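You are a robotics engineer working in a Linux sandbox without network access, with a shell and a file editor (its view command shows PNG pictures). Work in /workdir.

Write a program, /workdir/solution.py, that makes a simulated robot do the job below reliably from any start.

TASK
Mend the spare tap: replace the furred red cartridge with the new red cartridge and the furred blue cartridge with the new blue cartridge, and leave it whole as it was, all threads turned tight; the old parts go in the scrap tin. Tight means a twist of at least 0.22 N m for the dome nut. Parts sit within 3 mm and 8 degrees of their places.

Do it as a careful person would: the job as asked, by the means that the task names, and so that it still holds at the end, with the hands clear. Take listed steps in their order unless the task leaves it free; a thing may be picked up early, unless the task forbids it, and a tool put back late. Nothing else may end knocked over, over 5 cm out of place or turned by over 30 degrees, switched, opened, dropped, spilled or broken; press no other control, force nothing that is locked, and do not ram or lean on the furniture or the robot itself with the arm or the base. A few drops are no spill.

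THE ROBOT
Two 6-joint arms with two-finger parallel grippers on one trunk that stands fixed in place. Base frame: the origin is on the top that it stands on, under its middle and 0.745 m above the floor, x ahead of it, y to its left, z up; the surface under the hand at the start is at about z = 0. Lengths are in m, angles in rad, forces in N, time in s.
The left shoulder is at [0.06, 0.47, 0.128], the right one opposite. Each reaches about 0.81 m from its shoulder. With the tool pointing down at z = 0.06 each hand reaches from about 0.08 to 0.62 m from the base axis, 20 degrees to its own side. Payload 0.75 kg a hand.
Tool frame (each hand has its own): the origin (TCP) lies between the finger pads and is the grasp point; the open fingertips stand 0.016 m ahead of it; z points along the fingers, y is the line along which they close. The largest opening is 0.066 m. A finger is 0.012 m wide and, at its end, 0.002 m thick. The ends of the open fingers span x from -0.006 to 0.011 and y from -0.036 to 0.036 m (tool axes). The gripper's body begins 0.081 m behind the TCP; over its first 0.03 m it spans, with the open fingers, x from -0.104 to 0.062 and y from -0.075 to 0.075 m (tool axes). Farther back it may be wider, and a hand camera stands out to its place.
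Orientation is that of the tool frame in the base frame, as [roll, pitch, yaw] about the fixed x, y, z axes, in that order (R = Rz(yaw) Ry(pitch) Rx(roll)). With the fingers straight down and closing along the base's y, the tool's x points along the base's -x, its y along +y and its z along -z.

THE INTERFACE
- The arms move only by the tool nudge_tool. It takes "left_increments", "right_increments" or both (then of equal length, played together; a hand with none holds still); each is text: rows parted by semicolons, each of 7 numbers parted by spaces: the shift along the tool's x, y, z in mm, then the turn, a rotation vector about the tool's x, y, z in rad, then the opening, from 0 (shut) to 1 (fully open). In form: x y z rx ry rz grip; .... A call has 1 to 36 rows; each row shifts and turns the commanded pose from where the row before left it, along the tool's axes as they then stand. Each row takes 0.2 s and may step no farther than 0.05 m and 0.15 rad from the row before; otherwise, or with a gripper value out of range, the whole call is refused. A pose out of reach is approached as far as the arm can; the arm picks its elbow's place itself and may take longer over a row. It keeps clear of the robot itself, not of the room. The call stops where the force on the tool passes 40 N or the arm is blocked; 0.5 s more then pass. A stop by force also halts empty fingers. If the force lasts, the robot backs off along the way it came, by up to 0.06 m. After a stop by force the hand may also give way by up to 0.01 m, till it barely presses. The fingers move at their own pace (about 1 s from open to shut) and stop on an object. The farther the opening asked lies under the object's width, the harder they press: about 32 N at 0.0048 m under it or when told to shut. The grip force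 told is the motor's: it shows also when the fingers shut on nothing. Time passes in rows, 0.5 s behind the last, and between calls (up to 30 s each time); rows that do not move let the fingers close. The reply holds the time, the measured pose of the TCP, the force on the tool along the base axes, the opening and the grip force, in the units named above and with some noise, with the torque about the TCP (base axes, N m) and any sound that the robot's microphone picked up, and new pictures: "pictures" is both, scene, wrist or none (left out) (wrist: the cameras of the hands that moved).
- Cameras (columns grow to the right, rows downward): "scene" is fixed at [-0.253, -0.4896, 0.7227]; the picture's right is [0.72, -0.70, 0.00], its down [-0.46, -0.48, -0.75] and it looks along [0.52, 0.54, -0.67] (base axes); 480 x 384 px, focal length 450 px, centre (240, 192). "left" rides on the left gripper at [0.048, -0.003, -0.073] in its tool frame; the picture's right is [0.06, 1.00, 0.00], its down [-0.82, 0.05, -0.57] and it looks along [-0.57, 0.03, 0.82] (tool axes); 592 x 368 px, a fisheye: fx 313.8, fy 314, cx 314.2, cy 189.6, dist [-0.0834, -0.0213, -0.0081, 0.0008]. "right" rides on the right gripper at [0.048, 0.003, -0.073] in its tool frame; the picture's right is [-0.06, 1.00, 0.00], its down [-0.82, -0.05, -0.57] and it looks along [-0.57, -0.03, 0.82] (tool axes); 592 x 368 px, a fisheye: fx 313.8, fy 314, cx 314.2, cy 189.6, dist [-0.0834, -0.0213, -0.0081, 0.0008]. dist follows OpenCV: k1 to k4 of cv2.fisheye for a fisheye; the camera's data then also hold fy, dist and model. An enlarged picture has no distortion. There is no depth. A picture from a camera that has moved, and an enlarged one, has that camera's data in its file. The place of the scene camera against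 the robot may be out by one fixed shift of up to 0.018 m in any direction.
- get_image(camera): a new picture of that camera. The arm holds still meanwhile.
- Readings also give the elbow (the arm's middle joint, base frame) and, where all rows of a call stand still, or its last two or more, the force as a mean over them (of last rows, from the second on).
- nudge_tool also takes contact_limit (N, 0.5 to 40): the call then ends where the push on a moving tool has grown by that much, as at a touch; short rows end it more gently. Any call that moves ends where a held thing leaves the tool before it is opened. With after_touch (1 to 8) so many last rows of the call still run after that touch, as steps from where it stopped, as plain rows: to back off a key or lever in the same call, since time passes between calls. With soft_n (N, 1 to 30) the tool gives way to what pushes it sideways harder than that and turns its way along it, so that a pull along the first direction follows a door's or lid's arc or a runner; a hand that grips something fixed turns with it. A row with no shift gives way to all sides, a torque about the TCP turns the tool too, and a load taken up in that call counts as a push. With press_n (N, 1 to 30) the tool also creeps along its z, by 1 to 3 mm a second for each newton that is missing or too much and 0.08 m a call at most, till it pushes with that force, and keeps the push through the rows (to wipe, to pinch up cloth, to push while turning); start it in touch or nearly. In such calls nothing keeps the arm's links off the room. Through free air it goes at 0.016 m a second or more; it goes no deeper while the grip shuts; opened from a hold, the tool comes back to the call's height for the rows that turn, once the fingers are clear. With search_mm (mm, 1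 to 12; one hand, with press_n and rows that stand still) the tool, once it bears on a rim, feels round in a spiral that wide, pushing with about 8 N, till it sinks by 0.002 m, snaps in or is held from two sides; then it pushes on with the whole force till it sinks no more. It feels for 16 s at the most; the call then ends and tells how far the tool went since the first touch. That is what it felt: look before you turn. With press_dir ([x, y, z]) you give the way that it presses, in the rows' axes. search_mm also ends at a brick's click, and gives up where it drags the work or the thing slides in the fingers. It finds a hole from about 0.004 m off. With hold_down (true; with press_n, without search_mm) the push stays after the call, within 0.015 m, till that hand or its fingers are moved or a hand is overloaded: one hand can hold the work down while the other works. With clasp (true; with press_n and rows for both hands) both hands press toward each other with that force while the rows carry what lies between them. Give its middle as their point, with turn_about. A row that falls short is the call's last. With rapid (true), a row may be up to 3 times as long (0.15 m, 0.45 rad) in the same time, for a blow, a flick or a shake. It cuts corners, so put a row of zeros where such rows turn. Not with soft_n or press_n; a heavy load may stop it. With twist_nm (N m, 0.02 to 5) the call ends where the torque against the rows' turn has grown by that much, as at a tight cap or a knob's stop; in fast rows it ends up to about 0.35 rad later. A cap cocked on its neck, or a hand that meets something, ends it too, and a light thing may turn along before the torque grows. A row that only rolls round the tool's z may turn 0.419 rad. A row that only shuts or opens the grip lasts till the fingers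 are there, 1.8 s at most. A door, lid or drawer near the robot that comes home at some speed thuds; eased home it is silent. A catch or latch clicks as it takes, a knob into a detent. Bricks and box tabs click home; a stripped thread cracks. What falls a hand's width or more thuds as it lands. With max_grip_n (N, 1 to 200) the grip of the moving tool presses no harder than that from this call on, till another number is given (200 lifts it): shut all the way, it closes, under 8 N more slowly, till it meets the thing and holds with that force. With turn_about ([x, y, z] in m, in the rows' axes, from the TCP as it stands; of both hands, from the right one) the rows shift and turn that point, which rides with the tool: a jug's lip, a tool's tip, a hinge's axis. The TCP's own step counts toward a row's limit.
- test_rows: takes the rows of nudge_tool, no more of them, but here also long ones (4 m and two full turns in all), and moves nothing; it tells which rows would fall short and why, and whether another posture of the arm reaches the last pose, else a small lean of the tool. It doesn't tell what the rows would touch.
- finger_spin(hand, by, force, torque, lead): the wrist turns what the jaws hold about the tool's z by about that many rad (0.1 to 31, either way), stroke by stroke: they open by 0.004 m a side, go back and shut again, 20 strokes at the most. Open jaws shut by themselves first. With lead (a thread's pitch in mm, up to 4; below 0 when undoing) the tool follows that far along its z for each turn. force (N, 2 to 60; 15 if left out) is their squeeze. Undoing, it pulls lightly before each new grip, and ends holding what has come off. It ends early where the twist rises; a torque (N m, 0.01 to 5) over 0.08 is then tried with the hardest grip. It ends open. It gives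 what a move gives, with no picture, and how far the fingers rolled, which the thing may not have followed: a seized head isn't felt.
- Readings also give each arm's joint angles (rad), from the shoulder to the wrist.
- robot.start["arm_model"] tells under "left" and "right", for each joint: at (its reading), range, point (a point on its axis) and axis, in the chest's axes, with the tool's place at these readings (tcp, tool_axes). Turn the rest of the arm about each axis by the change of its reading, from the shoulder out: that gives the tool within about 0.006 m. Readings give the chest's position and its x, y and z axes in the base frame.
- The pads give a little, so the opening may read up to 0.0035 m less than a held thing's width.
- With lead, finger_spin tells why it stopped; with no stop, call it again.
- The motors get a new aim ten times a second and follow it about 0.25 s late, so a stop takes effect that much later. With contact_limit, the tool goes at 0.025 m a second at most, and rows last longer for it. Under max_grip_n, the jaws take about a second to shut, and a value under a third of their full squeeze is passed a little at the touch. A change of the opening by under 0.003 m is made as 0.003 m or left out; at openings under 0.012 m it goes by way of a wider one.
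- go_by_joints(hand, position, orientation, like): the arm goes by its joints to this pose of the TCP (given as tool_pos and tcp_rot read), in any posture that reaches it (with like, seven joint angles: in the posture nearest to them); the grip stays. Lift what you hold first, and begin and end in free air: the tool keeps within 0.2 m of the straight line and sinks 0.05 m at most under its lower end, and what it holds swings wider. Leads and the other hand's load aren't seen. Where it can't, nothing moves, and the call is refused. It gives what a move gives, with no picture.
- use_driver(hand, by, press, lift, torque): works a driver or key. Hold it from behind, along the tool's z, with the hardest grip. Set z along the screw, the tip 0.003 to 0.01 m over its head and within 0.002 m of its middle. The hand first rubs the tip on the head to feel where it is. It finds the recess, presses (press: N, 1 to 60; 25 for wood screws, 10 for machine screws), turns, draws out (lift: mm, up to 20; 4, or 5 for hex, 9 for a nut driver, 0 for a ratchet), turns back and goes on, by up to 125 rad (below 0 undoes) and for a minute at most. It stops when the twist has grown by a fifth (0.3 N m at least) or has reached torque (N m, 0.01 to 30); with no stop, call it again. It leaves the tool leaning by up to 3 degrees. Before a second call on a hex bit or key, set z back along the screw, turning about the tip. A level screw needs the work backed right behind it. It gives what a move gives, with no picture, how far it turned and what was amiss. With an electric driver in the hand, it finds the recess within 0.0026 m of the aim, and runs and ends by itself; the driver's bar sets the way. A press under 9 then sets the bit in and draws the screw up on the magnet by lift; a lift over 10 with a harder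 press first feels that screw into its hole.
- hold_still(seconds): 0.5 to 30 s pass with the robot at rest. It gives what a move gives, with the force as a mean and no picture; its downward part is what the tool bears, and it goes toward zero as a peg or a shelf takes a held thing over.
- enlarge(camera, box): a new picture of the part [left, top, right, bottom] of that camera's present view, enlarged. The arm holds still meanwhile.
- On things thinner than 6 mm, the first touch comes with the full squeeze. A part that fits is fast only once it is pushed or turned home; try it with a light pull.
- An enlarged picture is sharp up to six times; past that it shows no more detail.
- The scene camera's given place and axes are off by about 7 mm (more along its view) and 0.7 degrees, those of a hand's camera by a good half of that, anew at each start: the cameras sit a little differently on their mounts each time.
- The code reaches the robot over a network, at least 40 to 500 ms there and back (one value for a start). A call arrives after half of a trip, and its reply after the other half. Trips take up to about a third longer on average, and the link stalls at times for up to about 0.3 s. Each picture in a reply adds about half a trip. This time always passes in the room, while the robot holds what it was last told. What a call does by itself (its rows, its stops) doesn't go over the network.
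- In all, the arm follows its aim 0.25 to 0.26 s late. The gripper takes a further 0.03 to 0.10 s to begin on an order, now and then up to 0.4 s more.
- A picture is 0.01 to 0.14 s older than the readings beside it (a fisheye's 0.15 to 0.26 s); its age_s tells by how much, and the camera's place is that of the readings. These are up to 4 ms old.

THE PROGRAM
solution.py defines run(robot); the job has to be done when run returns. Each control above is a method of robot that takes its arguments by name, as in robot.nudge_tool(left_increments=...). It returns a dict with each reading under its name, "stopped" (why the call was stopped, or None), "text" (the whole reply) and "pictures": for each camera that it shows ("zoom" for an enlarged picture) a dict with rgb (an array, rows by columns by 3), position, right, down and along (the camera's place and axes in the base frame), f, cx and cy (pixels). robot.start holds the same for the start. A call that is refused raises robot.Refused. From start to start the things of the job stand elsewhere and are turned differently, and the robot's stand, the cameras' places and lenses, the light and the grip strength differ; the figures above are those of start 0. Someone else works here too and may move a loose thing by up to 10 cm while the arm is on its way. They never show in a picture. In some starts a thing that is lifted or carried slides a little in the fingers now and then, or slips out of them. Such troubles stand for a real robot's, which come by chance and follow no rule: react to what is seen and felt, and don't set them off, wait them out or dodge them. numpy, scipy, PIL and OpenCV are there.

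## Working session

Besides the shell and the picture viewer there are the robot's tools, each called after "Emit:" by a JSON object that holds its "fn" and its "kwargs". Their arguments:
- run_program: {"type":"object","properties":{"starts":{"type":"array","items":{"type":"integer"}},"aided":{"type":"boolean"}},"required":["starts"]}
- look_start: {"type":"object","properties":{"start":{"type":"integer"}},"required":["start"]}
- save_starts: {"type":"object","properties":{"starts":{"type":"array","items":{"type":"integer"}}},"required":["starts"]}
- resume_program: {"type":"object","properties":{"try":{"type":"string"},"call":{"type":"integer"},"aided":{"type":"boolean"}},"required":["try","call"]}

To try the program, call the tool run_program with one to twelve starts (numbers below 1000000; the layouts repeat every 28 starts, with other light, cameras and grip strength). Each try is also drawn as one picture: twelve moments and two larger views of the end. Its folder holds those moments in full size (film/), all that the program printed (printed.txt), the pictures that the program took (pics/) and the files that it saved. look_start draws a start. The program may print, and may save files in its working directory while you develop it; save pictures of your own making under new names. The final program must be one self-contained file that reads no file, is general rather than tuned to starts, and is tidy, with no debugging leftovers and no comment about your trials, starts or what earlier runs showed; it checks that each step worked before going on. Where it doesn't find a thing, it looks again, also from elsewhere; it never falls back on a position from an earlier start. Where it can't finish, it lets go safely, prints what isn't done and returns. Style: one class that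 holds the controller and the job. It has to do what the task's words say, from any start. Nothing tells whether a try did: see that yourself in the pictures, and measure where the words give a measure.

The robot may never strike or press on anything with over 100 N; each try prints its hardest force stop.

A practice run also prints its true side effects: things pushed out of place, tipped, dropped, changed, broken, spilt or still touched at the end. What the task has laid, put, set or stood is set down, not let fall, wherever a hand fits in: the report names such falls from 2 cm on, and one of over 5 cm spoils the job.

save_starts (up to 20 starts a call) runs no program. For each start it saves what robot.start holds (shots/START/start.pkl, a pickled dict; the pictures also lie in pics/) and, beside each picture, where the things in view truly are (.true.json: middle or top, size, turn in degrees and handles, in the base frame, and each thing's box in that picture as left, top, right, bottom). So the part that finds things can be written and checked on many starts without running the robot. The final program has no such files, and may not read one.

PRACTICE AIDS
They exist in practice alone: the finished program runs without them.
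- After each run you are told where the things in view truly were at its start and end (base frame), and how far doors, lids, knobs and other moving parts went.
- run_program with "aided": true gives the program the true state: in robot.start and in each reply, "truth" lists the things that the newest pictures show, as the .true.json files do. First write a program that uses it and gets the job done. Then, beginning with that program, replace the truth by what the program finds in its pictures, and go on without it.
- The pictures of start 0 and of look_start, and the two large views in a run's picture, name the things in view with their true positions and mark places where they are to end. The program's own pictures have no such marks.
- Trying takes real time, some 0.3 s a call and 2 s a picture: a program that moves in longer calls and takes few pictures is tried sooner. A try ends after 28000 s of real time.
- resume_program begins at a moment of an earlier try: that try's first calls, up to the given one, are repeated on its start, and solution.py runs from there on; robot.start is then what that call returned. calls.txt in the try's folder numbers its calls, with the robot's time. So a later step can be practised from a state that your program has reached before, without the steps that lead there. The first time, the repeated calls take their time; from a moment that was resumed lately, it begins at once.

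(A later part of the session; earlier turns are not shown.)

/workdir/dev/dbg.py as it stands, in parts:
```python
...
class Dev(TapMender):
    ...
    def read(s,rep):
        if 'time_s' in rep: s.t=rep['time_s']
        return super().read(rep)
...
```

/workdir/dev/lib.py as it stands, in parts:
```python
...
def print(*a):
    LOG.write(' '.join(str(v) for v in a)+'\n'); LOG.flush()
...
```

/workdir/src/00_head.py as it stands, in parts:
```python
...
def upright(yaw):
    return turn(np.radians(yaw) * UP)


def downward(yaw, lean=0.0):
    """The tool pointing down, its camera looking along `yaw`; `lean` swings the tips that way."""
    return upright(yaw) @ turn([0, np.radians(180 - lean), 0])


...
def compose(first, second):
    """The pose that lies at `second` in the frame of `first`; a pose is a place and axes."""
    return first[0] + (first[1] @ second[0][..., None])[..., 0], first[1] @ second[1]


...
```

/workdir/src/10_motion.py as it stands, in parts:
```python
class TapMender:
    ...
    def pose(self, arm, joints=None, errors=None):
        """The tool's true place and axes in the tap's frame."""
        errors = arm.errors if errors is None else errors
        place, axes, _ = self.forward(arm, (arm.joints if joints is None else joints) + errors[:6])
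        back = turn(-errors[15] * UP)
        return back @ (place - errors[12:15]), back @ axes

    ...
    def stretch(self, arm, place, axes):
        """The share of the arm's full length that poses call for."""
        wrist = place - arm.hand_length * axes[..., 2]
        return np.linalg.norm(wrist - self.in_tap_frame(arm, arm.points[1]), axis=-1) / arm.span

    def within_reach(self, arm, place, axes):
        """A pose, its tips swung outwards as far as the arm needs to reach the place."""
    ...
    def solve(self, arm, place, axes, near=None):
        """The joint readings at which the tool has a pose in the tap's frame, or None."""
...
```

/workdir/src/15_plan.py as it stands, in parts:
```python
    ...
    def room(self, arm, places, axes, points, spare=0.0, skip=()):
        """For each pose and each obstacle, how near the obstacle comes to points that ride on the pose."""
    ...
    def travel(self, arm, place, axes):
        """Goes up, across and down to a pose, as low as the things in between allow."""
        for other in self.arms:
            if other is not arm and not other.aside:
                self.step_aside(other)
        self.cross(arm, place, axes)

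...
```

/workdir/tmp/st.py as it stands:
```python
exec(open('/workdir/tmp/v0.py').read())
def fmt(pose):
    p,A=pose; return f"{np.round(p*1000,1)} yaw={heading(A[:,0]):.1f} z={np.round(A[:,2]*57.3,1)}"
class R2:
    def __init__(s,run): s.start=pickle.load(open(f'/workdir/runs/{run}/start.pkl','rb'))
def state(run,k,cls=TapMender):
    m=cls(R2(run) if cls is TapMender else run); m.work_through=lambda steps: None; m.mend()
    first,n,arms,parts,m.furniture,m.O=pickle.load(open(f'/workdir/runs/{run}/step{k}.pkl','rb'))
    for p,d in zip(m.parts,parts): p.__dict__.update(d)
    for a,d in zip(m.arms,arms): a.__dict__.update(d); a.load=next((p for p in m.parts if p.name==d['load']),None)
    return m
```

View /workdir/tmp/m.png

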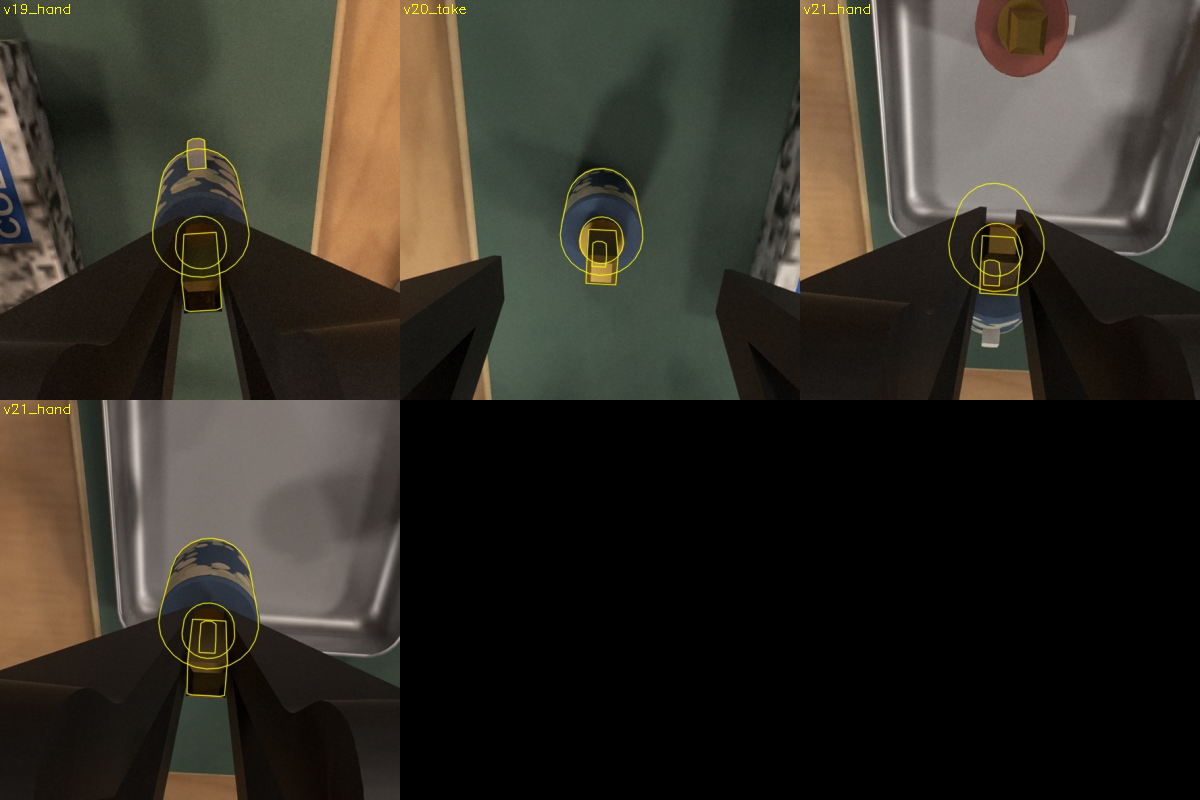

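```bash
cd /workdir && ls runs/031_start41/pics | grep png | tr '\n' ' '; cat > tmp/p1.py <<'E'
exec(open('/workdir/tmp/st.py').read())
m=state('031_start41',16); a=m.left
part=next(p for p in m.parts if p.name=='furred blue cartridge')
m.right.load=None; m.right.aside=True
a.joints=m.solve(a,np.array([-.118,-.088,.0985]),downward(-90)); print(np.round(a.joints,2), m.stretch(a,np.array([-.118,-.088,.0985]),downward(-90)))
a.gap=.0068; a.load=part; part.state='held'; part.pose=(np.array([0,0,.0595]),np.diag([-1.,1,-1]))
def follow(arm,path,**k):
    for q in path:
        p,R=m.pose(arm,q); foot=compose((p,R),part.pose)
        corners=part.shape.corners@part.pose[1].T+part.pose[0]
        print(np.round(p*1000),np.round(R[:,2],2),'foot',np.round(foot[0]*1000),'room',round(m.room(arm,p[None],R[None],corners).min()*1000,1),np.round(q,2))
    arm.joints=path[-1]
m.follow=follow
for yaw in (-90,0):
    m.travel(a,*m.within_reach(a,m.furniture['tin'][0]+upright(yaw)@[-.03,0,.23],downward(yaw))); print()
m.travel(a,np.array([-.035,.242,.112]),downward(180))
E
python3 tmp/p1.py
```

```text
000_left.png 000_right.png 000_scene.png 006_zoom.png 010_zoom.png 014_left.png 018_left.png 021_left.png 025_left.png 029_left.png 039_left.png 043_left.png 050_zoom.png 053_zoom.png 057_right.png 061_right.png 064_right.png 068_right.png 072_right.png 082_right.png 086_right.png 091_zoom.png 095_zoom.png 101_zoom.png 109_zoom.png 125_zoom.png 129_zoom.png 134_left.png 181_left.png 265_left.png 289_left.png 292_left.png 295_zoom.png 310_zoom.png 322_left.png 324_zoom.png 350_zoom.png 364_left.png 450_zoom.png 466_left.png 468_zoom.png 520_zoom.png 524_zoom.png 528_zoom.png 535_zoom.png 549_zoom.png 553_zoom.png 557_right.png 596_right.png 675_right.png 693_zoom.png 709_zoom.png 720_left.png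 723_left.png 726_zoom.png 743_zoom.png 753_right.png 755_zoom.png 779_zoom.png 793_right.png 878_zoom.png 892_right.png 894_zoom.png [-1.45  0.84  0.71  0.04  1.57  0.11] 0.9641067743119568
[-118.  -88.  124.] [ 0.   -0.03 -1.  ] foot [-118.  -90.   65.] room 53.3 [-1.45  0.81  0.67  0.04  1.61  0.11]
[-118.  -88.  150.] [ 0.01 -0.05 -1.  ] foot [-118.  -91.   91.] room 63.4 [-1.45  0.8   0.61  0.04  1.66  0.11]
[-107.  -57.  157.] [ 0.01 -0.05 -1.  ] foot [-107.  -60.   98.] room 35.3 [-1.42  0.63  0.89  0.04  1.56  0.17]
[-97. -26. 165.] [ 0.01 -0.04 -1.  ] foot [-96. -28. 105.] room 13.8 [-1.39  0.5   1.08  0.04  1.5   0.22]
[-86.   6. 172.] [ 0.01 -0.04 -1.  ] foot [-85.   3. 112.] room 14.9 [-1.36  0.39  1.23  0.04  1.46  0.27]
[-75.  37. 179.] [ 0.01 -0.03 -1.  ] foot [-75.  35. 120.] room 11.9 [-1.32  0.3   1.35  0.04  1.44  0.33]
[-64.  68. 186.] [ 0.01 -0.03 -1.  ] foot [-64.  66. 127.] room 21.5 [-1.28  0.2   1.46  0.04  1.43  0.38]
[-54.  99. 194.] [ 0.01 -0.02 -1.  ] foot [-53.  98. 134.] room 13.5 [-1.23  0.12  1.55  0.04  1.43  0.44]
[-43. 130. 201.] [ 0.01 -0.02 -1.  ] foot [-43. 129. 141.] room 12.0 [-1.17  0.03  1.63  0.04  1.44  0.49]
[-32. 162. 208.] [ 0.   -0.01 -1.  ] foot [-32. 161. 149.] room 32.7 [-1.1  -0.04  1.69  0.04  1.45  0.55]
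[-21. 193. 215.] [ 0.   -0.01 -1.  ] foot [-21. 192. 156.] room 63.3 [-1.03 -0.11  1.75  0.04  1.48  0.6 ]
[-11. 224. 223.] [ 0. -0. -1.] foot [-11. 224. 163.] room 86.5 [-0.94 -0.18  1.79  0.04  1.5   0.66]
[  0. 255. 230.] [-0.  0. -1.] foot [  0. 255. 170.] room 93.8 [-0.85 -0.23  1.82  0.04  1.53  0.71]
[  0. 255. 230.] [ 0. -0. -1.] foot [  0. 255. 170.] room 93.8 [-0.85 -0.23  1.82  0.04  1.53  0.71]

[  0. 255. 230.] [ 0. -0. -1.] foot [  0. 255. 170.] room 93.8 [-0.85 -0.23  1.82  0.04  1.53  0.71]
[ -2. 253. 230.] [ 0. -0. -1.] foot [ -2. 253. 171.] room 93.8 [-0.86 -0.23  1.82  0.04  1.53  0.59]
[ -4. 251. 230.] [ 0. -0. -1.] foot [ -4. 251. 171.] room 93.8 [-0.87 -0.23  1.82  0.04  1.53  0.47]
[ -6. 249. 230.] [ 0. -0. -1.] foot [ -6. 249. 171.] room 93.8 [-0.88 -0.23  1.81  0.04  1.53  0.34]
[ -9. 247. 230.] [ 0. -0. -1.] foot [ -9. 247. 171.] room 93.8 [-0.89 -0.23  1.81  0.04  1.53  0.22]
[-11. 245. 230.] [ 0. -0. -1.] foot [-11. 245. 171.] room 93.8 [-0.9  -0.23  1.81  0.04  1.53  0.1 ]
[-13. 242. 230.] [ 0. -0. -1.] foot [-13. 242. 171.] room 93.8 [-0.91 -0.23  1.81  0.04  1.53 -0.02]
[-15. 240. 230.] [ 0. -0. -1.] foot [-15. 240. 171.] room 93.8 [-0.92 -0.22  1.81  0.04  1.53 -0.15]
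[-17. 238. 230.] [ 0. -0. -1.] foot [-17. 238. 171.] room 93.8 [-0.93 -0.22  1.81  0.04  1.53 -0.27]
[-19. 236. 230.] [ 0. -0. -1.] foot [-19. 236. 171.] room 93.8 [-0.94 -0.22  1.81  0.04  1.53 -0.39]
[-21. 234. 230.] [ 0. -0. -1.] foot [-21. 234. 171.] room 93.8 [-0.96 -0.22  1.81  0.04  1.53 -0.51]
[-24. 232. 230.] [ 0. -0. -1.] foot [-24. 232. 171.] room 93.8 [-0.97 -0.22  1.81  0.04  1.53 -0.64]
[-26. 230. 230.] [ 0. -0. -1.] foot [-26. 230. 171.] room 93.8 [-0.98 -0.22  1.8   0.04  1.53 -0.76]
[-28. 227. 230.] [ 0. -0. -1.] foot [-28. 227. 171.] room 93.8 [-0.99 -0.21  1.8   0.04  1.53 -0.88]
[-30. 225. 230.] [-0. -0. -1.] foot [-30. 225. 171.] room 93.9 [-1.   -0.21  1.8   0.04  1.53 -1.01]
[-30. 225. 230.] [ 0. -0. -1.] foot [-30. 225. 170.] room 93.9 [-1.   -0.21  1.8   0.04  1.53 -1.01]

[-30. 225. 230.] [ 0. -0. -1.] foot [-30. 225. 170.] room 93.9 [-1.   -0.21  1.8   0.04  1.53 -1.01]
[-30. 226. 227.] [ 0. -0. -1.] foot [-30. 226. 168.] room 91.3 [-1.   -0.21  1.81  0.04  1.52 -0.87]
[-30. 227. 225.] [ 0. -0. -1.] foot [-30. 227. 165.] room 88.8 [-0.99 -0.22  1.82  0.04  1.52 -0.74]
[-31. 227. 222.] [ 0. -0. -1.] foot [-31. 227. 163.] room 86.3 [-0.99 -0.22  1.83  0.04  1.51 -0.61]
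[-31. 228. 220.] [ 0. -0. -1.] foot [-31. 228. 160.] room 83.8 [-0.99 -0.22  1.84  0.04  1.5  -0.48]
[-31. 229. 218.] [ 0. -0. -1.] foot [-31. 229. 158.] room 81.3 [-0.99 -0.22  1.85  0.04  1.49 -0.35]
[-31. 229. 215.] [ 0. -0. -1.] foot [-31. 229. 156.] room 78.8 [-0.99 -0.22  1.86  0.04  1.48 -0.22]
[-31. 230. 213.] [ 0. -0. -1.] foot [-31. 230. 153.] room 76.3 [-0.99 -0.23  1.87  0.04  1.47 -0.08]
[-32. 231. 210.] [ 0. -0. -1.] foot [-32. 231. 151.] room 73.9 [-0.99 -0.23  1.88  0.04  1.47  0.05]
[-32. 232. 208.] [ 0. -0. -1.] foot [-32. 232. 148.] room 71.4 [-0.99 -0.23  1.89  0.04  1.46  0.18]
[-32. 232. 205.] [ 0. -0. -1.] foot [-32. 232. 146.] room 69.1 [-0.99 -0.23  1.9   0.04  1.45  0.31]
[-32. 233. 203.] [ 0. -0. -1.] foot [-32. 233. 143.] room 66.9 [-0.99 -0.23  1.91  0.04  1.44  0.44]
[-32. 234. 200.] [-0. -0. -1.] foot [-32. 234. 141.] room 64.5 [-0.99 -0.23  1.92  0.04  1.43  0.57]
[-33. 234. 198.] [-0. -0. -1.] foot [-33. 234. 138.] room 61.9 [-0.99 -0.23  1.93  0.04  1.42  0.71]
[-33. 235. 195.] [-0. -0. -1.] foot [-33. 235. 136.] room 59.2 [-0.99 -0.24  1.94  0.04  1.42  0.84]
[-33. 236. 193.] [-0. -0. -1.] foot [-33. 236. 133.] room 56.7 [-0.99 -0.24  1.95  0.04  1.41  0.97]
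[-33. 236. 190.] [-0. -0. -1.] foot [-33. 236. 131.] room 54.1 [-0.98 -0.24  1.96  0.04  1.4   1.1 ]
[-33. 237. 188.] [-0. -0. -1.] foot [-33. 237. 128.] room 51.6 [-0.98 -0.24  1.97  0.04  1.39  1.23]
[-34. 238. 185.] [-0. -0. -1.] foot [-34. 238. 126.] room 49.1 [-0.98 -0.24  1.98  0.04  1.38  1.36]
[-34. 238. 183.] [-0. -0. -1.] foot [-34. 238. 123.] room 46.7 [-0.98 -0.24  1.99  0.04  1.37  1.5 ]
[-34. 239. 180.] [-0. -0. -1.] foot [-34. 239. 121.] room 44.3 [-0.98 -0.24  2.    0.04  1.36  1.63]
[-34. 240. 178.] [-0. -0. -1.] foot [-34. 240. 118.] room 42.0 [-0.98 -0.24  2.    0.04  1.36  1.76]
[-35. 241. 175.] [-0. -0. -1.] foot [-35. 241. 116.] room 39.8 [-0.98 -0.24  2.01  0.04  1.35  1.89]
[-35. 241. 173.] [-0. -0. -1.] foot [-35. 241. 113.] room 37.8 [-0.98 -0.24  2.02  0.04  1.34  2.02]
[-35. 242. 170.] [-0.  0. -1.] foot [-35. 242. 111.] room 35.9 [-0.98 -0.24  2.03  0.04  1.33  2.15]
[-35. 242. 141.] [-0.  0. -1.] foot [-35. 242.  81.] room 12.2 [-0.98 -0.22  2.11  0.04  1.23  2.15]
[-35. 242. 112.] [-0. -0. -1.] foot [-35. 242.  52.] room 10.5 [-0.98 -0.18  2.17  0.04  1.12  2.15]
```

```bash
cd /workdir && for s in 71 47; do grep -n -B8 -A22 "TROUBLE" runs/031_start$s/log.txt | cut -c1-700; echo; done; echo; for f in runs/031_*/log.txt; do grep -A1 -E "drive .* to \[.* 15[56]\.[0-9]\]" $f | cut -c1-520 | sed 's/.*\] 0:/0:/' ; done
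```

```text
99-[418 t=782]   shut     l p=[-141.9  270.8   29.7] e=[  -0.2   -0.2 -179.9] F=[ 1.8 -7.3 -1.1] Mz=-0.04 gap=54.0 gf=32.9
100-[422 t=787]   tap moved [0.6 1.6] 0.0
101-[424 t=789]   in hand [ 1.1 -0.  20.7] yaw=-0.0 z=[ -0.    0.  -57.3] -> [ 1.8  0.  20.6] yaw=-0.0 z=[ -0.   -0.  -57.3]
102-[424 t=789]   seen hand 12 hot tap head mid [  1.3  89.9 172.1] [  1.3  89.9 156.1] yaw=0.1 z=[-0.   0.  57.3] agree [0.38]
103-[438 t=809]   drive [ -1.6  89.4 152.6] to [ -1.8  90.  142.6] 0:147.5(1.7,4) 0:145.9(0.8,-3) 0:143.4(0.6,5) 0:143.4(0.5,-6) 2:141.4(0.9,6)
104-[438 t=809]   short -1.3 l p=[ -2.   90.9 141.4] e=[  -0.1   -0.1 -179.9] F=[ 2.7 -6.   6.1] Mz=0.05 gap=53.5 gf=30.8
105-[459 t=840]   drive [ -4.8  89.9 177.9] to [ -4.6  90.  156.5] 0:171.1(2.6,4) 0:169.5(1.9,6) 0:169.0(1.0,14) 2:167.0(1.9,12) 2:166.4(1.3,14) 4:166.4(1.3,16) 6:166.1(1.3,16) 8:163.9(2.5,23) 8:163.8(2.5,20) 11:162.9(2.7,22) 14:161.4(2.9,30) 14:161.1(2.9,19) 17:160.9(3.0,21) 21:160.7(2.9,31)
106-[459 t=840]   short 4.2 l p=[ -5.6  92.7 160.9] e=[  0.2   0.3 179.9] F=[ 11.1 -16.8  13.9] Mz=-0.01 gap=0.0 gf=24.0
107:[459 t=840] TROUBLE the hot tap head does not slide down its spindle
108-[459 t=840] recover
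109-[467 t=853]   tap moved [-1.4  0.1] -0.03
110-[476 t=867]   shut     l p=[ -1.5  89.3 125.7] e=[-0.2  0.1 -0.4] F=[-4.9  5.4 -0.2] Mz=-0.01 gap=52.1 gf=32.6
111-[486 t=882]   drive [ -1.5  89.3 125.7] to [  0.   90.  152.5] 0:126.3(1.5,-23) 2:128.6(1.5,-16) 2:128.7(1.4,-16) 4:130.5(1.5,-16) 4:130.5(1.5,-17) 6:135.0(0.8,-16) 4:135.1(0.8,-17) 6:145.8(2.3,-4) 4:153.4(1.4,-8)
112-[486 t=882]   short -0.9 l p=[  0.5  88.6 153.6] e=[-0.7 -0.4 -0.5] F=[  7.5 -12.2  -1.3] Mz=0.0 gap=52.1 gf=32.7
113-[487 t=883] put_down left hot tap head [-140.   247.5    9. ] yaw=179.8 z=[ 0.  -0.  57.3]
114-[498 t=906]   drive [-138.3  246.4   34.8] to [-140.   247.5   15.7] 0:31.6(0.8,4) 0:27.4(1.7,5) 0:25.3(1.1,1) 0:24.5(2.2,14) 2:24.3(2.3,17) 4:24.3(2.3,18)
115-[498 t=906]   short 8.7 l p=[-138.9  245.6   24.3] e=[  0.6   0.4 179.4] F=[ 1.2 -4.4 12.4] Mz=0.07 gap=51.8 gf=31.7
116-[500 t=908]   put [-138.8  245.4    9. ] yaw=179.8 z=[-0.   0.  57.3]
117-[500 t=908] take left hot tap head [-138.8  245.4   28.5] yaw=-0.2 z=[  0.   -0.  -57.3]
118-[504 t=912]   moved by [-1.3 -2.9  0. ]
119-[504 t=912]   seen take 13 hot tap head mid [-140.1  242.5   25. ] [-140.1  242.5    9. ] yaw=179.2 z=[-0.   0.  57.3] agree [0.72]
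120-[510 t=921]   shut     l p=[-140.7  243.    29.3] e=[ -0.2  -0.  179.6] F=[  5.2 -12.1   0.2] Mz=0.04 gap=53.7 gf=32.8
121-[514 t=930]   tap moved [-0.3  0.3] -0.05
122-[516 t=932]   in hand [ 0.7 -0.  20.3] yaw=180.0 z=[ -0.    0.  -57.3] -> [ 1.1  0.1 21.2] yaw=180.0 z=[ -0.    0.  -57.3]
123-[516 t=932]   seen hand 14 hot tap head mid [ -0.7  88.7 163.9] [ -0.8  88.9 147.9] yaw=0.1 z=[ 0.4 -0.8 57.3] agree [0.31]
124-[526 t=946]   drive [  1.   89.9 154.1] to [  1.1  89.9 143.2] 0:152.4(1.0,1) 0:153.7(0.7,-4) 2:146.9(2.1,5) 0:148.9(1.0,-4) 2:143.4(0.4,4)
125-[526 t=946]   short 0.2 l p=[  0.9  90.2 143.4] e=[-0.5  0.1 -0.1] F=[ 0.4 -2.1  3.7] Mz=0.04 gap=53.7 gf=32.9
126-[549 t=980]   drive [  4.1  89.7 177.3] to [  4.6  90.  156.5] 0:173.2(0.8,6) 0:172.1(0.4,6) 2:164.0(0.5,4) 0:159.5(0.7,7) 0:159.3(0.5,5) 2:158.8(0.3,6) 4:158.6(0.5,9) 6:158.4(0.6,12) 8:158.5(0.6,12) 11:158.1(0.5,18) 14:157.2(0.6,21) 14:157.3(0.6,22) 17:156.5(0.4,21)
127-[549 t=980]   short 0.0 l p=[  4.9  89.8 156.7] e=[ 0.1 -0.2  0.1] F=[-2.1  3.9  6.3] Mz=0.01 gap=0.0 gf=24.7
128-[550 t=981]   press -4 l p=[  4.9  89.8 156.7] e=[ 0.1 -0.2  0.1] F=[ 1.5 -1.  12.1] Mz=0.01 gap=0.0 gf=25.0
129-[551 t=983]   press -8 l p=[  4.9  89.8 156.7] e=[ 0.1 -0.3  0.1] F=[-0.8  3.1 11.6] Mz=-0.05 gap=0.0 gf=24.7

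97-[405 t=852]   shut     l p=[-140.5  270.7   27.3] e=[ -0.1  -0.2 179.2] F=[-3.6  7.8  2.8] Mz=0.0 gap=53.2 gf=29.9
98-[409 t=859]   tap moved [0.6 0.7] -0.06
99-[411 t=860]   in hand [ 0.1 -0.  18.3] yaw=-0.0 z=[ -0.    0.  -57.3] -> [ 2.1  0.2 14.3] yaw=-0.0 z=[ -0.   -0.  -57.3]
100-[411 t=860]   seen hand 12 hot tap head mid [  2.2  87.2 177.5] [  2.2  87.1 161.5] yaw=0.2 z=[-0.1  0.4 57.3] agree [0.37]
101-[423 t=882]   drive [ -2.4  90.2 147.4] to [ -2.1  90.2 136.3] 0:145.5(0.9,-6) 0:144.0(0.6,2) 0:141.4(0.7,3) 0:140.6(0.1,3) 0:139.8(0.8,4) 0:139.8(0.8,3) 2:139.9(0.6,6) 4:139.9(0.6,8)
102-[423 t=882]   short 3.5 l p=[ -1.7  90.7 140. ] e=[  -0.1   -0.1 -179.9] F=[-4.   5.9 -0.4] Mz=-0.02 gap=52.9 gf=28.4
103-[444 t=918]   drive [ -4.5  89.5 177.3] to [ -4.6  90.  156.5] 0:173.7(0.7,7) 0:168.9(0.4,-3) 0:166.3(1.9,15) 0:165.4(1.8,11) 2:165.4(1.6,12) 4:165.1(1.4,20) 6:165.1(2.1,6) 8:164.9(2.2,9) 11:164.6(2.5,15) 14:163.8(2.9,25) 17:163.2(2.5,21) 21:159.1(1.5,17) 21:158.8(1.4,34)
104-[444 t=918]   short 2.3 l p=[ -3.7  91.2 159.1] e=[  0.2   0.5 179.8] F=[-2.4  4.5  4.3] Mz=-0.08 gap=0.0 gf=23.5
105:[444 t=918] TROUBLE the hot tap head does not slide down its spindle
106-[444 t=918] recover
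107-[452 t=932]   tap moved [-1.3 -0.3] -0.09
108-[457 t=942]   shut     l p=[  0.6  90.4 125.7] e=[0.1 0.2 0.2] F=[-4.9  8.5  0.2] Mz=-0.04 gap=52.6 gf=30.3
109-[470 t=965]   drive [  0.6  90.4 125.7] to [  0.   90.  152.5] 0:126.0(0.7,-5) 2:126.0(0.7,-2) 4:126.2(0.7,-9) 6:126.8(0.6,-21) 8:129.1(0.8,-22) 8:129.9(0.8,-22) 11:130.3(0.8,-14) 14:130.6(0.9,-21) 17:134.6(1.3,-20) 15:136.4(1.3,-19) 15:136.5(1.3,-13) 18:167.0(1.7,-7)
110-[470 t=965]   short -14.5 l p=[  1.3  88.9 166.6] e=[-3.3 -1.9  0.2] F=[ 12.5 -18.2   3.5] Mz=-0.03 gap=52.6 gf=30.0
111-[471 t=966] put_down left hot tap head [-140.   247.5    9. ] yaw=180.0 z=[ 0.  -0.  57.3]
112-[481 t=989]   drive [-139.   246.2   36.6] to [-140.   247.5   15.7] 0:33.3(0.6,4) 0:30.4(1.1,5) 0:27.3(0.9,4) 0:24.5(0.8,9) 0:24.3(0.8,17) 2:24.1(0.8,22) 4:24.1(0.7,24)
113-[481 t=989]   short 8.4 l p=[-139.2  247.5   24.3] e=[   0.1    0.2 -179.5] F=[-2.5  4.   9.8] Mz=0.04 gap=52.6 gf=30.0
114-[483 t=992]   put [-139.1  247.4    9. ] yaw=-179.7 z=[-0.   0.  57.3]
115-[483 t=992] take left hot tap head [-139.1  247.4   28.5] yaw=0.3 z=[  0.   -0.  -57.3]
116-[487 t=996]   moved by [ 1.2 -0.3 -0. ]
117-[487 t=996]   seen take 13 hot tap head mid [-137.9  247.1   25. ] [-137.9  247.1    9. ] yaw=179.1 z=[-0.   0.  57.3] agree [0.74]
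118-[492 t=1006]   shut     l p=[-138.8  248.    25.9] e=[ -0.2  -0.3 179.1] F=[-2.4  4.   0.8] Mz=0.02 gap=52.9 gf=29.7
119-[496 t=1016]   tap moved [-0.3  0.1] -0.03
120-[498 t=1018]   in hand [ 1.  -0.  16.9] yaw=180.0 z=[ -0.    0.  -57.3] -> [ 0.7  0.  17.1] yaw=180.0 z=[ -0.   -0.  -57.3]
121-[498 t=1018]   seen hand 14 hot tap head mid [  1.7  89.8 163.9] [  1.7  89.9 147.9] yaw=0.2 z=[ 0.1 -0.5 57.3] agree [0.29]
122-[510 t=1039]   drive [  0.5  89.7 150. ] to [  0.7  90.  139.1] 0:150.6(0.8,2) 2:146.3(1.7,3) 0:144.7(0.7,-6) 0:143.7(0.3,4) 0:143.7(0.3,4) 2:140.4(1.1,4) 0:140.1(0.7,3) 2:139.0(0.7,-1)
123-[510 t=1039]   short -0.1 l p=[  0.9  90.7 139.3] e=[ 0.1  0.1 -0. ] F=[-3.8  4.1  0.7] Mz=0.01 gap=52.9 gf=30.1
124-[527 t=1068]   drive [  4.6  89.8 178.1] to [  4.6  90.  156.5] 0:173.6(1.6,6) 0:164.3(1.0,4) 0:160.0(1.2,5) 0:159.6(0.7,11) 2:159.6(0.7,5) 4:159.2(0.4,21) 6:159.1(0.6,22) 8:158.4(1.5,24) 11:158.1(1.8,18) 14:156.5(1.5,25)
125-[527 t=1068]   short -0.0 l p=[  4.   91.5 156.8] e=[-0.2 -0.   0.1] F=[-4.9  7.7  1.4] Mz=0.0 gap=0.0 gf=23.4
126-[528 t=1070]   press -4 l p=[  3.9  91.5 156.6] e=[-0.3 -0.3  0.1] F=[ 12.2 -15.8  18.2] Mz=0.01 gap=0.0 gf=23.2
127-[529 t=1071]   press -8 l p=[  3.8  91.6 156.5] e=[-0.7 -0.3  0.1] F=[  7.1 -10.1  19.1] Mz=0.04 gap=0.0 gf=23.2


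0:175.3(0.9,4) 0:171.1(1.1,4) 0:168.9(1.3,5) 0:167.0(1.8,1) 0:166.9(0.9,4) 2:165.2(0.6,9) 2:164.7(0.6,13) 4:162.8(0.6,12) 4:159.6(0.3,11) 4:157.9(0.5,10) 4:157.8(0.5,13) 6:155.9(0.8,8)
[508 t=927]   short -0.6 l p=[ -5.4  89.7 156.1] e=[  0.2   0.2 179.6] F=[ 1.4 -3.1  8.4] Mz=-0.08 gap=0.0 gf=21.8
--
0:171.6(1.5,4) 0:169.0(0.7,8) 0:166.3(0.7,10) 0:164.6(0.9,13) 0:162.5(0.9,11) 0:159.8(0.8,6) 0:158.8(1.1,12) 2:157.0(1.5,4) 2:157.0(1.3,3) 4:156.4(0.9,18)
[913 t=1669]   short -0.1 r p=[  5.5 -90.1 156.5] e=[ 0.2 -0.  -0.1] F=[ 3.8  4.6 13.1] Mz=0.01 gap=0.0 gf=22.1
0:177.9(2.3,4) 0:174.4(1.4,2) 0:171.8(1.7,5) 0:168.7(1.8,6) 0:165.8(0.9,6) 0:162.9(1.5,3) 0:159.6(1.2,4) 0:157.0(1.6,4) 0:157.3(0.3,-4) 2:156.5(0.8,15)
[452 t=845]   short 0.0 l p=[  4.1  89.3 156.5] e=[-0.3  0.  -0.1] F=[ 2.2 -3.2  9. ] Mz=0.01 gap=0.0 gf=26.1
--
0:172.9(1.6,3) 0:169.9(0.8,6) 0:169.2(0.7,12) 2:168.4(0.9,15) 4:167.4(1.0,15) 6:166.5(1.1,18) 8:166.2(1.2,20) 11:164.4(0.2,19) 11:164.4(0.2,22) 14:161.2(0.8,24) 14:158.2(0.8,25) 14:158.1(0.8,24) 17:157.1(0.9,23) 17:157.0(0.9,23) 21:156.7(0.9,29)
[877 t=1629]   short 0.2 r p=[ -0.9 -94.5 156.7] e=[ -0.1   0.6 -89.9] F=[ 4.8 10.7 14.5] Mz=-0.03 gap=0.0 gf=24.1
0:173.7(0.7,7) 0:168.9(0.4,-3) 0:166.3(1.9,15) 0:165.4(1.8,11) 2:165.4(1.6,12) 4:165.1(1.4,20) 6:165.1(2.1,6) 8:164.9(2.2,9) 11:164.6(2.5,15) 14:163.8(2.9,25) 17:163.2(2.5,21) 21:159.1(1.5,17) 21:158.8(1.4,34)
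[444 t=918]   short 2.3 l p=[ -3.7  91.2 159.1] e=[  0.2   0.5 179.8] F=[-2.4  4.5  4.3] Mz=-0.08 gap=0.0 gf=23.5
--
0:173.6(1.6,6) 0:164.3(1.0,4) 0:160.0(1.2,5) 0:159.6(0.7,11) 2:159.6(0.7,5) 4:159.2(0.4,21) 6:159.1(0.6,22) 8:158.4(1.5,24) 11:158.1(1.8,18) 14:156.5(1.5,25)
[527 t=1068]   short -0.0 l p=[  4.   91.5 156.8] e=[-0.2 -0.   0.1] F=[-4.9  7.7  1.4] Mz=0.0 gap=0.0 gf=23.4
--
0:174.0(0.2,5) 0:170.3(0.6,3) 0:170.3(0.7,11) 2:166.6(0.4,10) 2:165.1(1.1,16) 2:164.2(0.9,16) 4:162.1(0.6,10) 4:159.8(0.4,16) 4:159.6(0.7,16) 6:157.4(0.1,16) 6:157.4(0.1,14) 8:156.3(0.4,14)
[957 t=1950]   short -0.2 r p=[  4.4 -89.8 156.4] e=[-0.  -0.1 -0.1] F=[-6.4 -7.4  1.4] Mz=0.09 gap=0.0 gf=23.6
0:171.5(2.8,5) 0:170.9(2.3,5) 2:169.9(2.3,10) 4:166.6(2.1,7) 4:166.4(2.0,13) 6:165.9(1.8,14) 8:165.9(1.8,21) 11:164.2(1.9,21) 11:163.3(1.8,21) 14:158.2(2.0,21) 12:158.1(2.0,18) 15:156.5(2.0,23)
[511 t=1056]   short -0.0 l p=[  2.7  89.9 156.8] e=[ 0.3  0.2 -0.1] F=[-5.  12.8 -0.8] Mz=-0.02 gap=0.0 gf=25.5
--
0:172.7(1.6,5) 0:169.9(2.8,7) 0:169.1(2.6,4) 2:167.2(3.3,11) 2:166.0(1.2,10) 4:165.6(2.1,16) 6:163.7(1.4,14) 6:162.2(2.5,19) 6:160.1(2.3,16) 6:160.0(2.3,18) 8:158.1(2.5,19) 8:157.0(2.3,15) 8:156.7(2.0,15)
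[958 t=1972]   short 0.2 r p=[  4.  -88.4 156.7] e=[0.4 0.2 0.1] F=[-0.3 -2.9  7.9] Mz=-0.04 gap=0.0 gf=24.6
0:174.8(0.7,1) 0:170.2(1.2,10) 0:167.4(1.1,10) 0:165.8(0.8,16) 0:165.8(0.7,14) 2:164.2(1.1,11) 2:163.8(1.0,15) 4:162.0(0.8,16) 4:160.0(1.1,17) 4:159.9(1.3,13) 6:158.7(1.6,17) 6:157.9(1.8,16) 6:157.9(1.6,4) 8:156.2(1.2,18)
[470 t=955]   short -0.3 l p=[ -5.7  90.4 156.4] e=[  0.2   0.  180. ] F=[  8.2 -11.2  12.8] Mz=-0.06 gap=0.0 gf=25.7
--
0:173.1(0.6,5) 0:169.9(1.7,7) 0:168.1(0.2,6) 0:167.7(0.9,9) 2:165.6(0.8,17) 2:163.9(0.8,17) 2:163.0(0.9,18) 4:160.1(1.8,18) 4:159.8(1.6,17) 6:159.7(1.6,18) 8:156.4(1.7,11)
[988 t=2014]   short -0.1 r p=[  4.9 -91.7 156.5] e=[ 0.1 -0.  -0. ] F=[ 1.2  2.3 11.2] Mz=0.0 gap=0.0 gf=25.2
0:175.7(1.8,2) 0:171.3(0.7,5) 0:169.0(0.9,6) 0:168.3(1.8,12) 2:168.4(1.9,14) 4:167.2(1.7,14) 6:166.3(1.5,12) 8:164.5(1.4,22) 8:162.7(1.4,21) 8:160.9(1.3,22) 8:159.8(1.3,22) 11:157.4(1.7,18) 11:157.4(1.6,13) 14:157.4(1.5,15) 17:157.4(1.5,22) 21:157.4(1.6,22)
[461 t=883]   short 0.9 l p=[ -3.3  90.6 157.1] e=[   0.2    0.3 -179.8] F=[-2.2  6.9  3.5] Mz=-0.04 gap=0.0 gf=25.2
--
0:173.7(0.4,6) 0:169.3(0.9,5) 0:166.6(2.2,12) 0:165.5(2.2,12) 2:165.2(2.7,19) 4:164.2(2.4,15) 6:162.6(0.8,17) 6:162.1(0.5,17) 8:161.6(0.8,21) 11:157.0(1.1,20) 11:156.6(0.9,16)
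[924 t=1765]   short 0.1 r p=[  4.1 -90.8 156.8] e=[ 0.1 -0.1  0.2] F=[ 0.3  2.8 10.6] Mz=-0.01 gap=0.0 gf=26.1
0:174.4(0.9,3) 0:170.8(0.4,3) 0:170.4(1.8,12) 2:169.4(1.5,9) 4:167.8(0.2,12) 4:167.3(0.3,12) 6:166.2(0.6,14) 8:165.8(0.6,19) 11:163.0(1.0,22) 11:161.6(0.8,21) 11:160.4(0.6,22) 14:157.9(0.8,17) 14:157.9(0.9,22) 17:157.7(0.9,27) 21:157.5(0.9,23)
[456 t=899]   short 1.0 l p=[  4.2  90.8 157.5] e=[-0.4 -0.2  0.3] F=[ 4.5 -6.6  9.9] Mz=-0.02 gap=0.0 gf=25.3
--
0:176.2(1.5,3) 0:170.5(0.7,3) 0:166.2(0.5,6) 0:162.5(0.4,6) 0:158.6(0.5,6) 0:157.6(0.2,11) 0:157.6(0.2,6) 2:157.6(0.2,10) 4:157.4(0.1,9) 6:157.5(0.1,12) 8:157.3(0.3,19) 11:157.1(0.2,23) 14:156.5(0.4,23)
[900 t=1772]   short -0.0 r p=[  4.3 -90.1 156.6] e=[-0.1 -0.2 -0. ] F=[-3.3 -3.5  8.3] Mz=-0.01 gap=0.0 gf=24.4
0:177.4(3.4,6) 2:173.6(2.2,7) 2:168.9(3.4,5) 2:167.0(3.9,6) 2:166.9(3.8,6) 4:165.8(2.7,13) 6:165.0(1.3,11) 8:160.8(3.6,16) 8:158.5(3.4,15) 8:157.8(3.5,15) 8:156.5(3.0,19)
[478 t=988]   short 0.0 l p=[  5.6  87.2 156.5] e=[-0.4 -0.2  0.1] F=[-5.   7.6  0.3] Mz=-0.05 gap=0.0 gf=24.8
--
0:176.7(1.9,4) 0:172.0(1.1,6) 0:168.0(1.2,13) 0:166.1(1.1,11) 0:166.2(1.5,18) 2:165.6(2.4,19) 4:163.9(0.3,21) 4:163.9(0.3,18) 6:161.7(0.4,21) 6:160.8(0.7,21) 8:160.5(1.0,21) 11:157.9(0.2,22) 11:156.7(0.5,16)
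[929 t=1937]   short 0.2 r p=[  4.9 -90.3 156.8] e=[ 0.4 -0.3  0.3] F=[ 5.6  9.3 15.8] Mz=0.03 gap=0.0 gf=22.6
0:171.1(2.6,4) 0:169.5(1.9,6) 0:169.0(1.0,14) 2:167.0(1.9,12) 2:166.4(1.3,14) 4:166.4(1.3,16) 6:166.1(1.3,16) 8:163.9(2.5,23) 8:163.8(2.5,20) 11:162.9(2.7,22) 14:161.4(2.9,30) 14:161.1(2.9,19) 17:160.9(3.0,21) 21:160.7(2.9,31)
[459 t=840]   short 4.2 l p=[ -5.6  92.7 160.9] e=[  0.2   0.3 179.9] F=[ 11.1 -16.8  13.9] Mz=-0.01 gap=0.0 gf=24.0
--
0:173.2(0.8,6) 0:172.1(0.4,6) 2:164.0(0.5,4) 0:159.5(0.7,7) 0:159.3(0.5,5) 2:158.8(0.3,6) 4:158.6(0.5,9) 6:158.4(0.6,12) 8:158.5(0.6,12) 11:158.1(0.5,18) 14:157.2(0.6,21) 14:157.3(0.6,22) 17:156.5(0.4,21)
[549 t=980]   short 0.0 l p=[  4.9  89.8 156.7] e=[ 0.1 -0.2  0.1] F=[-2.1  3.9  6.3] Mz=0.01 gap=0.0 gf=24.7
--
0:174.9(1.6,5) 0:170.7(2.2,4) 0:170.2(3.7,14) 2:167.5(0.8,8) 2:166.3(2.8,14) 4:165.6(2.1,14) 6:163.8(2.9,21) 6:162.2(1.5,18) 6:162.0(1.2,21) 8:161.0(2.4,20) 11:159.4(1.7,19) 11:159.4(1.6,22) 14:159.1(1.6,23) 17:157.7(1.7,24) 17:157.6(1.7,22) 21:157.2(1.8,31) 21:157.0(1.9,27)
[1022 t=1847]   short 0.5 r p=[  4.7 -88.1 157.1] e=[ 0.7 -0.3  0.2] F=[-1.7 -1.8  7.2] Mz=0.04 gap=0.0 gf=25.0
```

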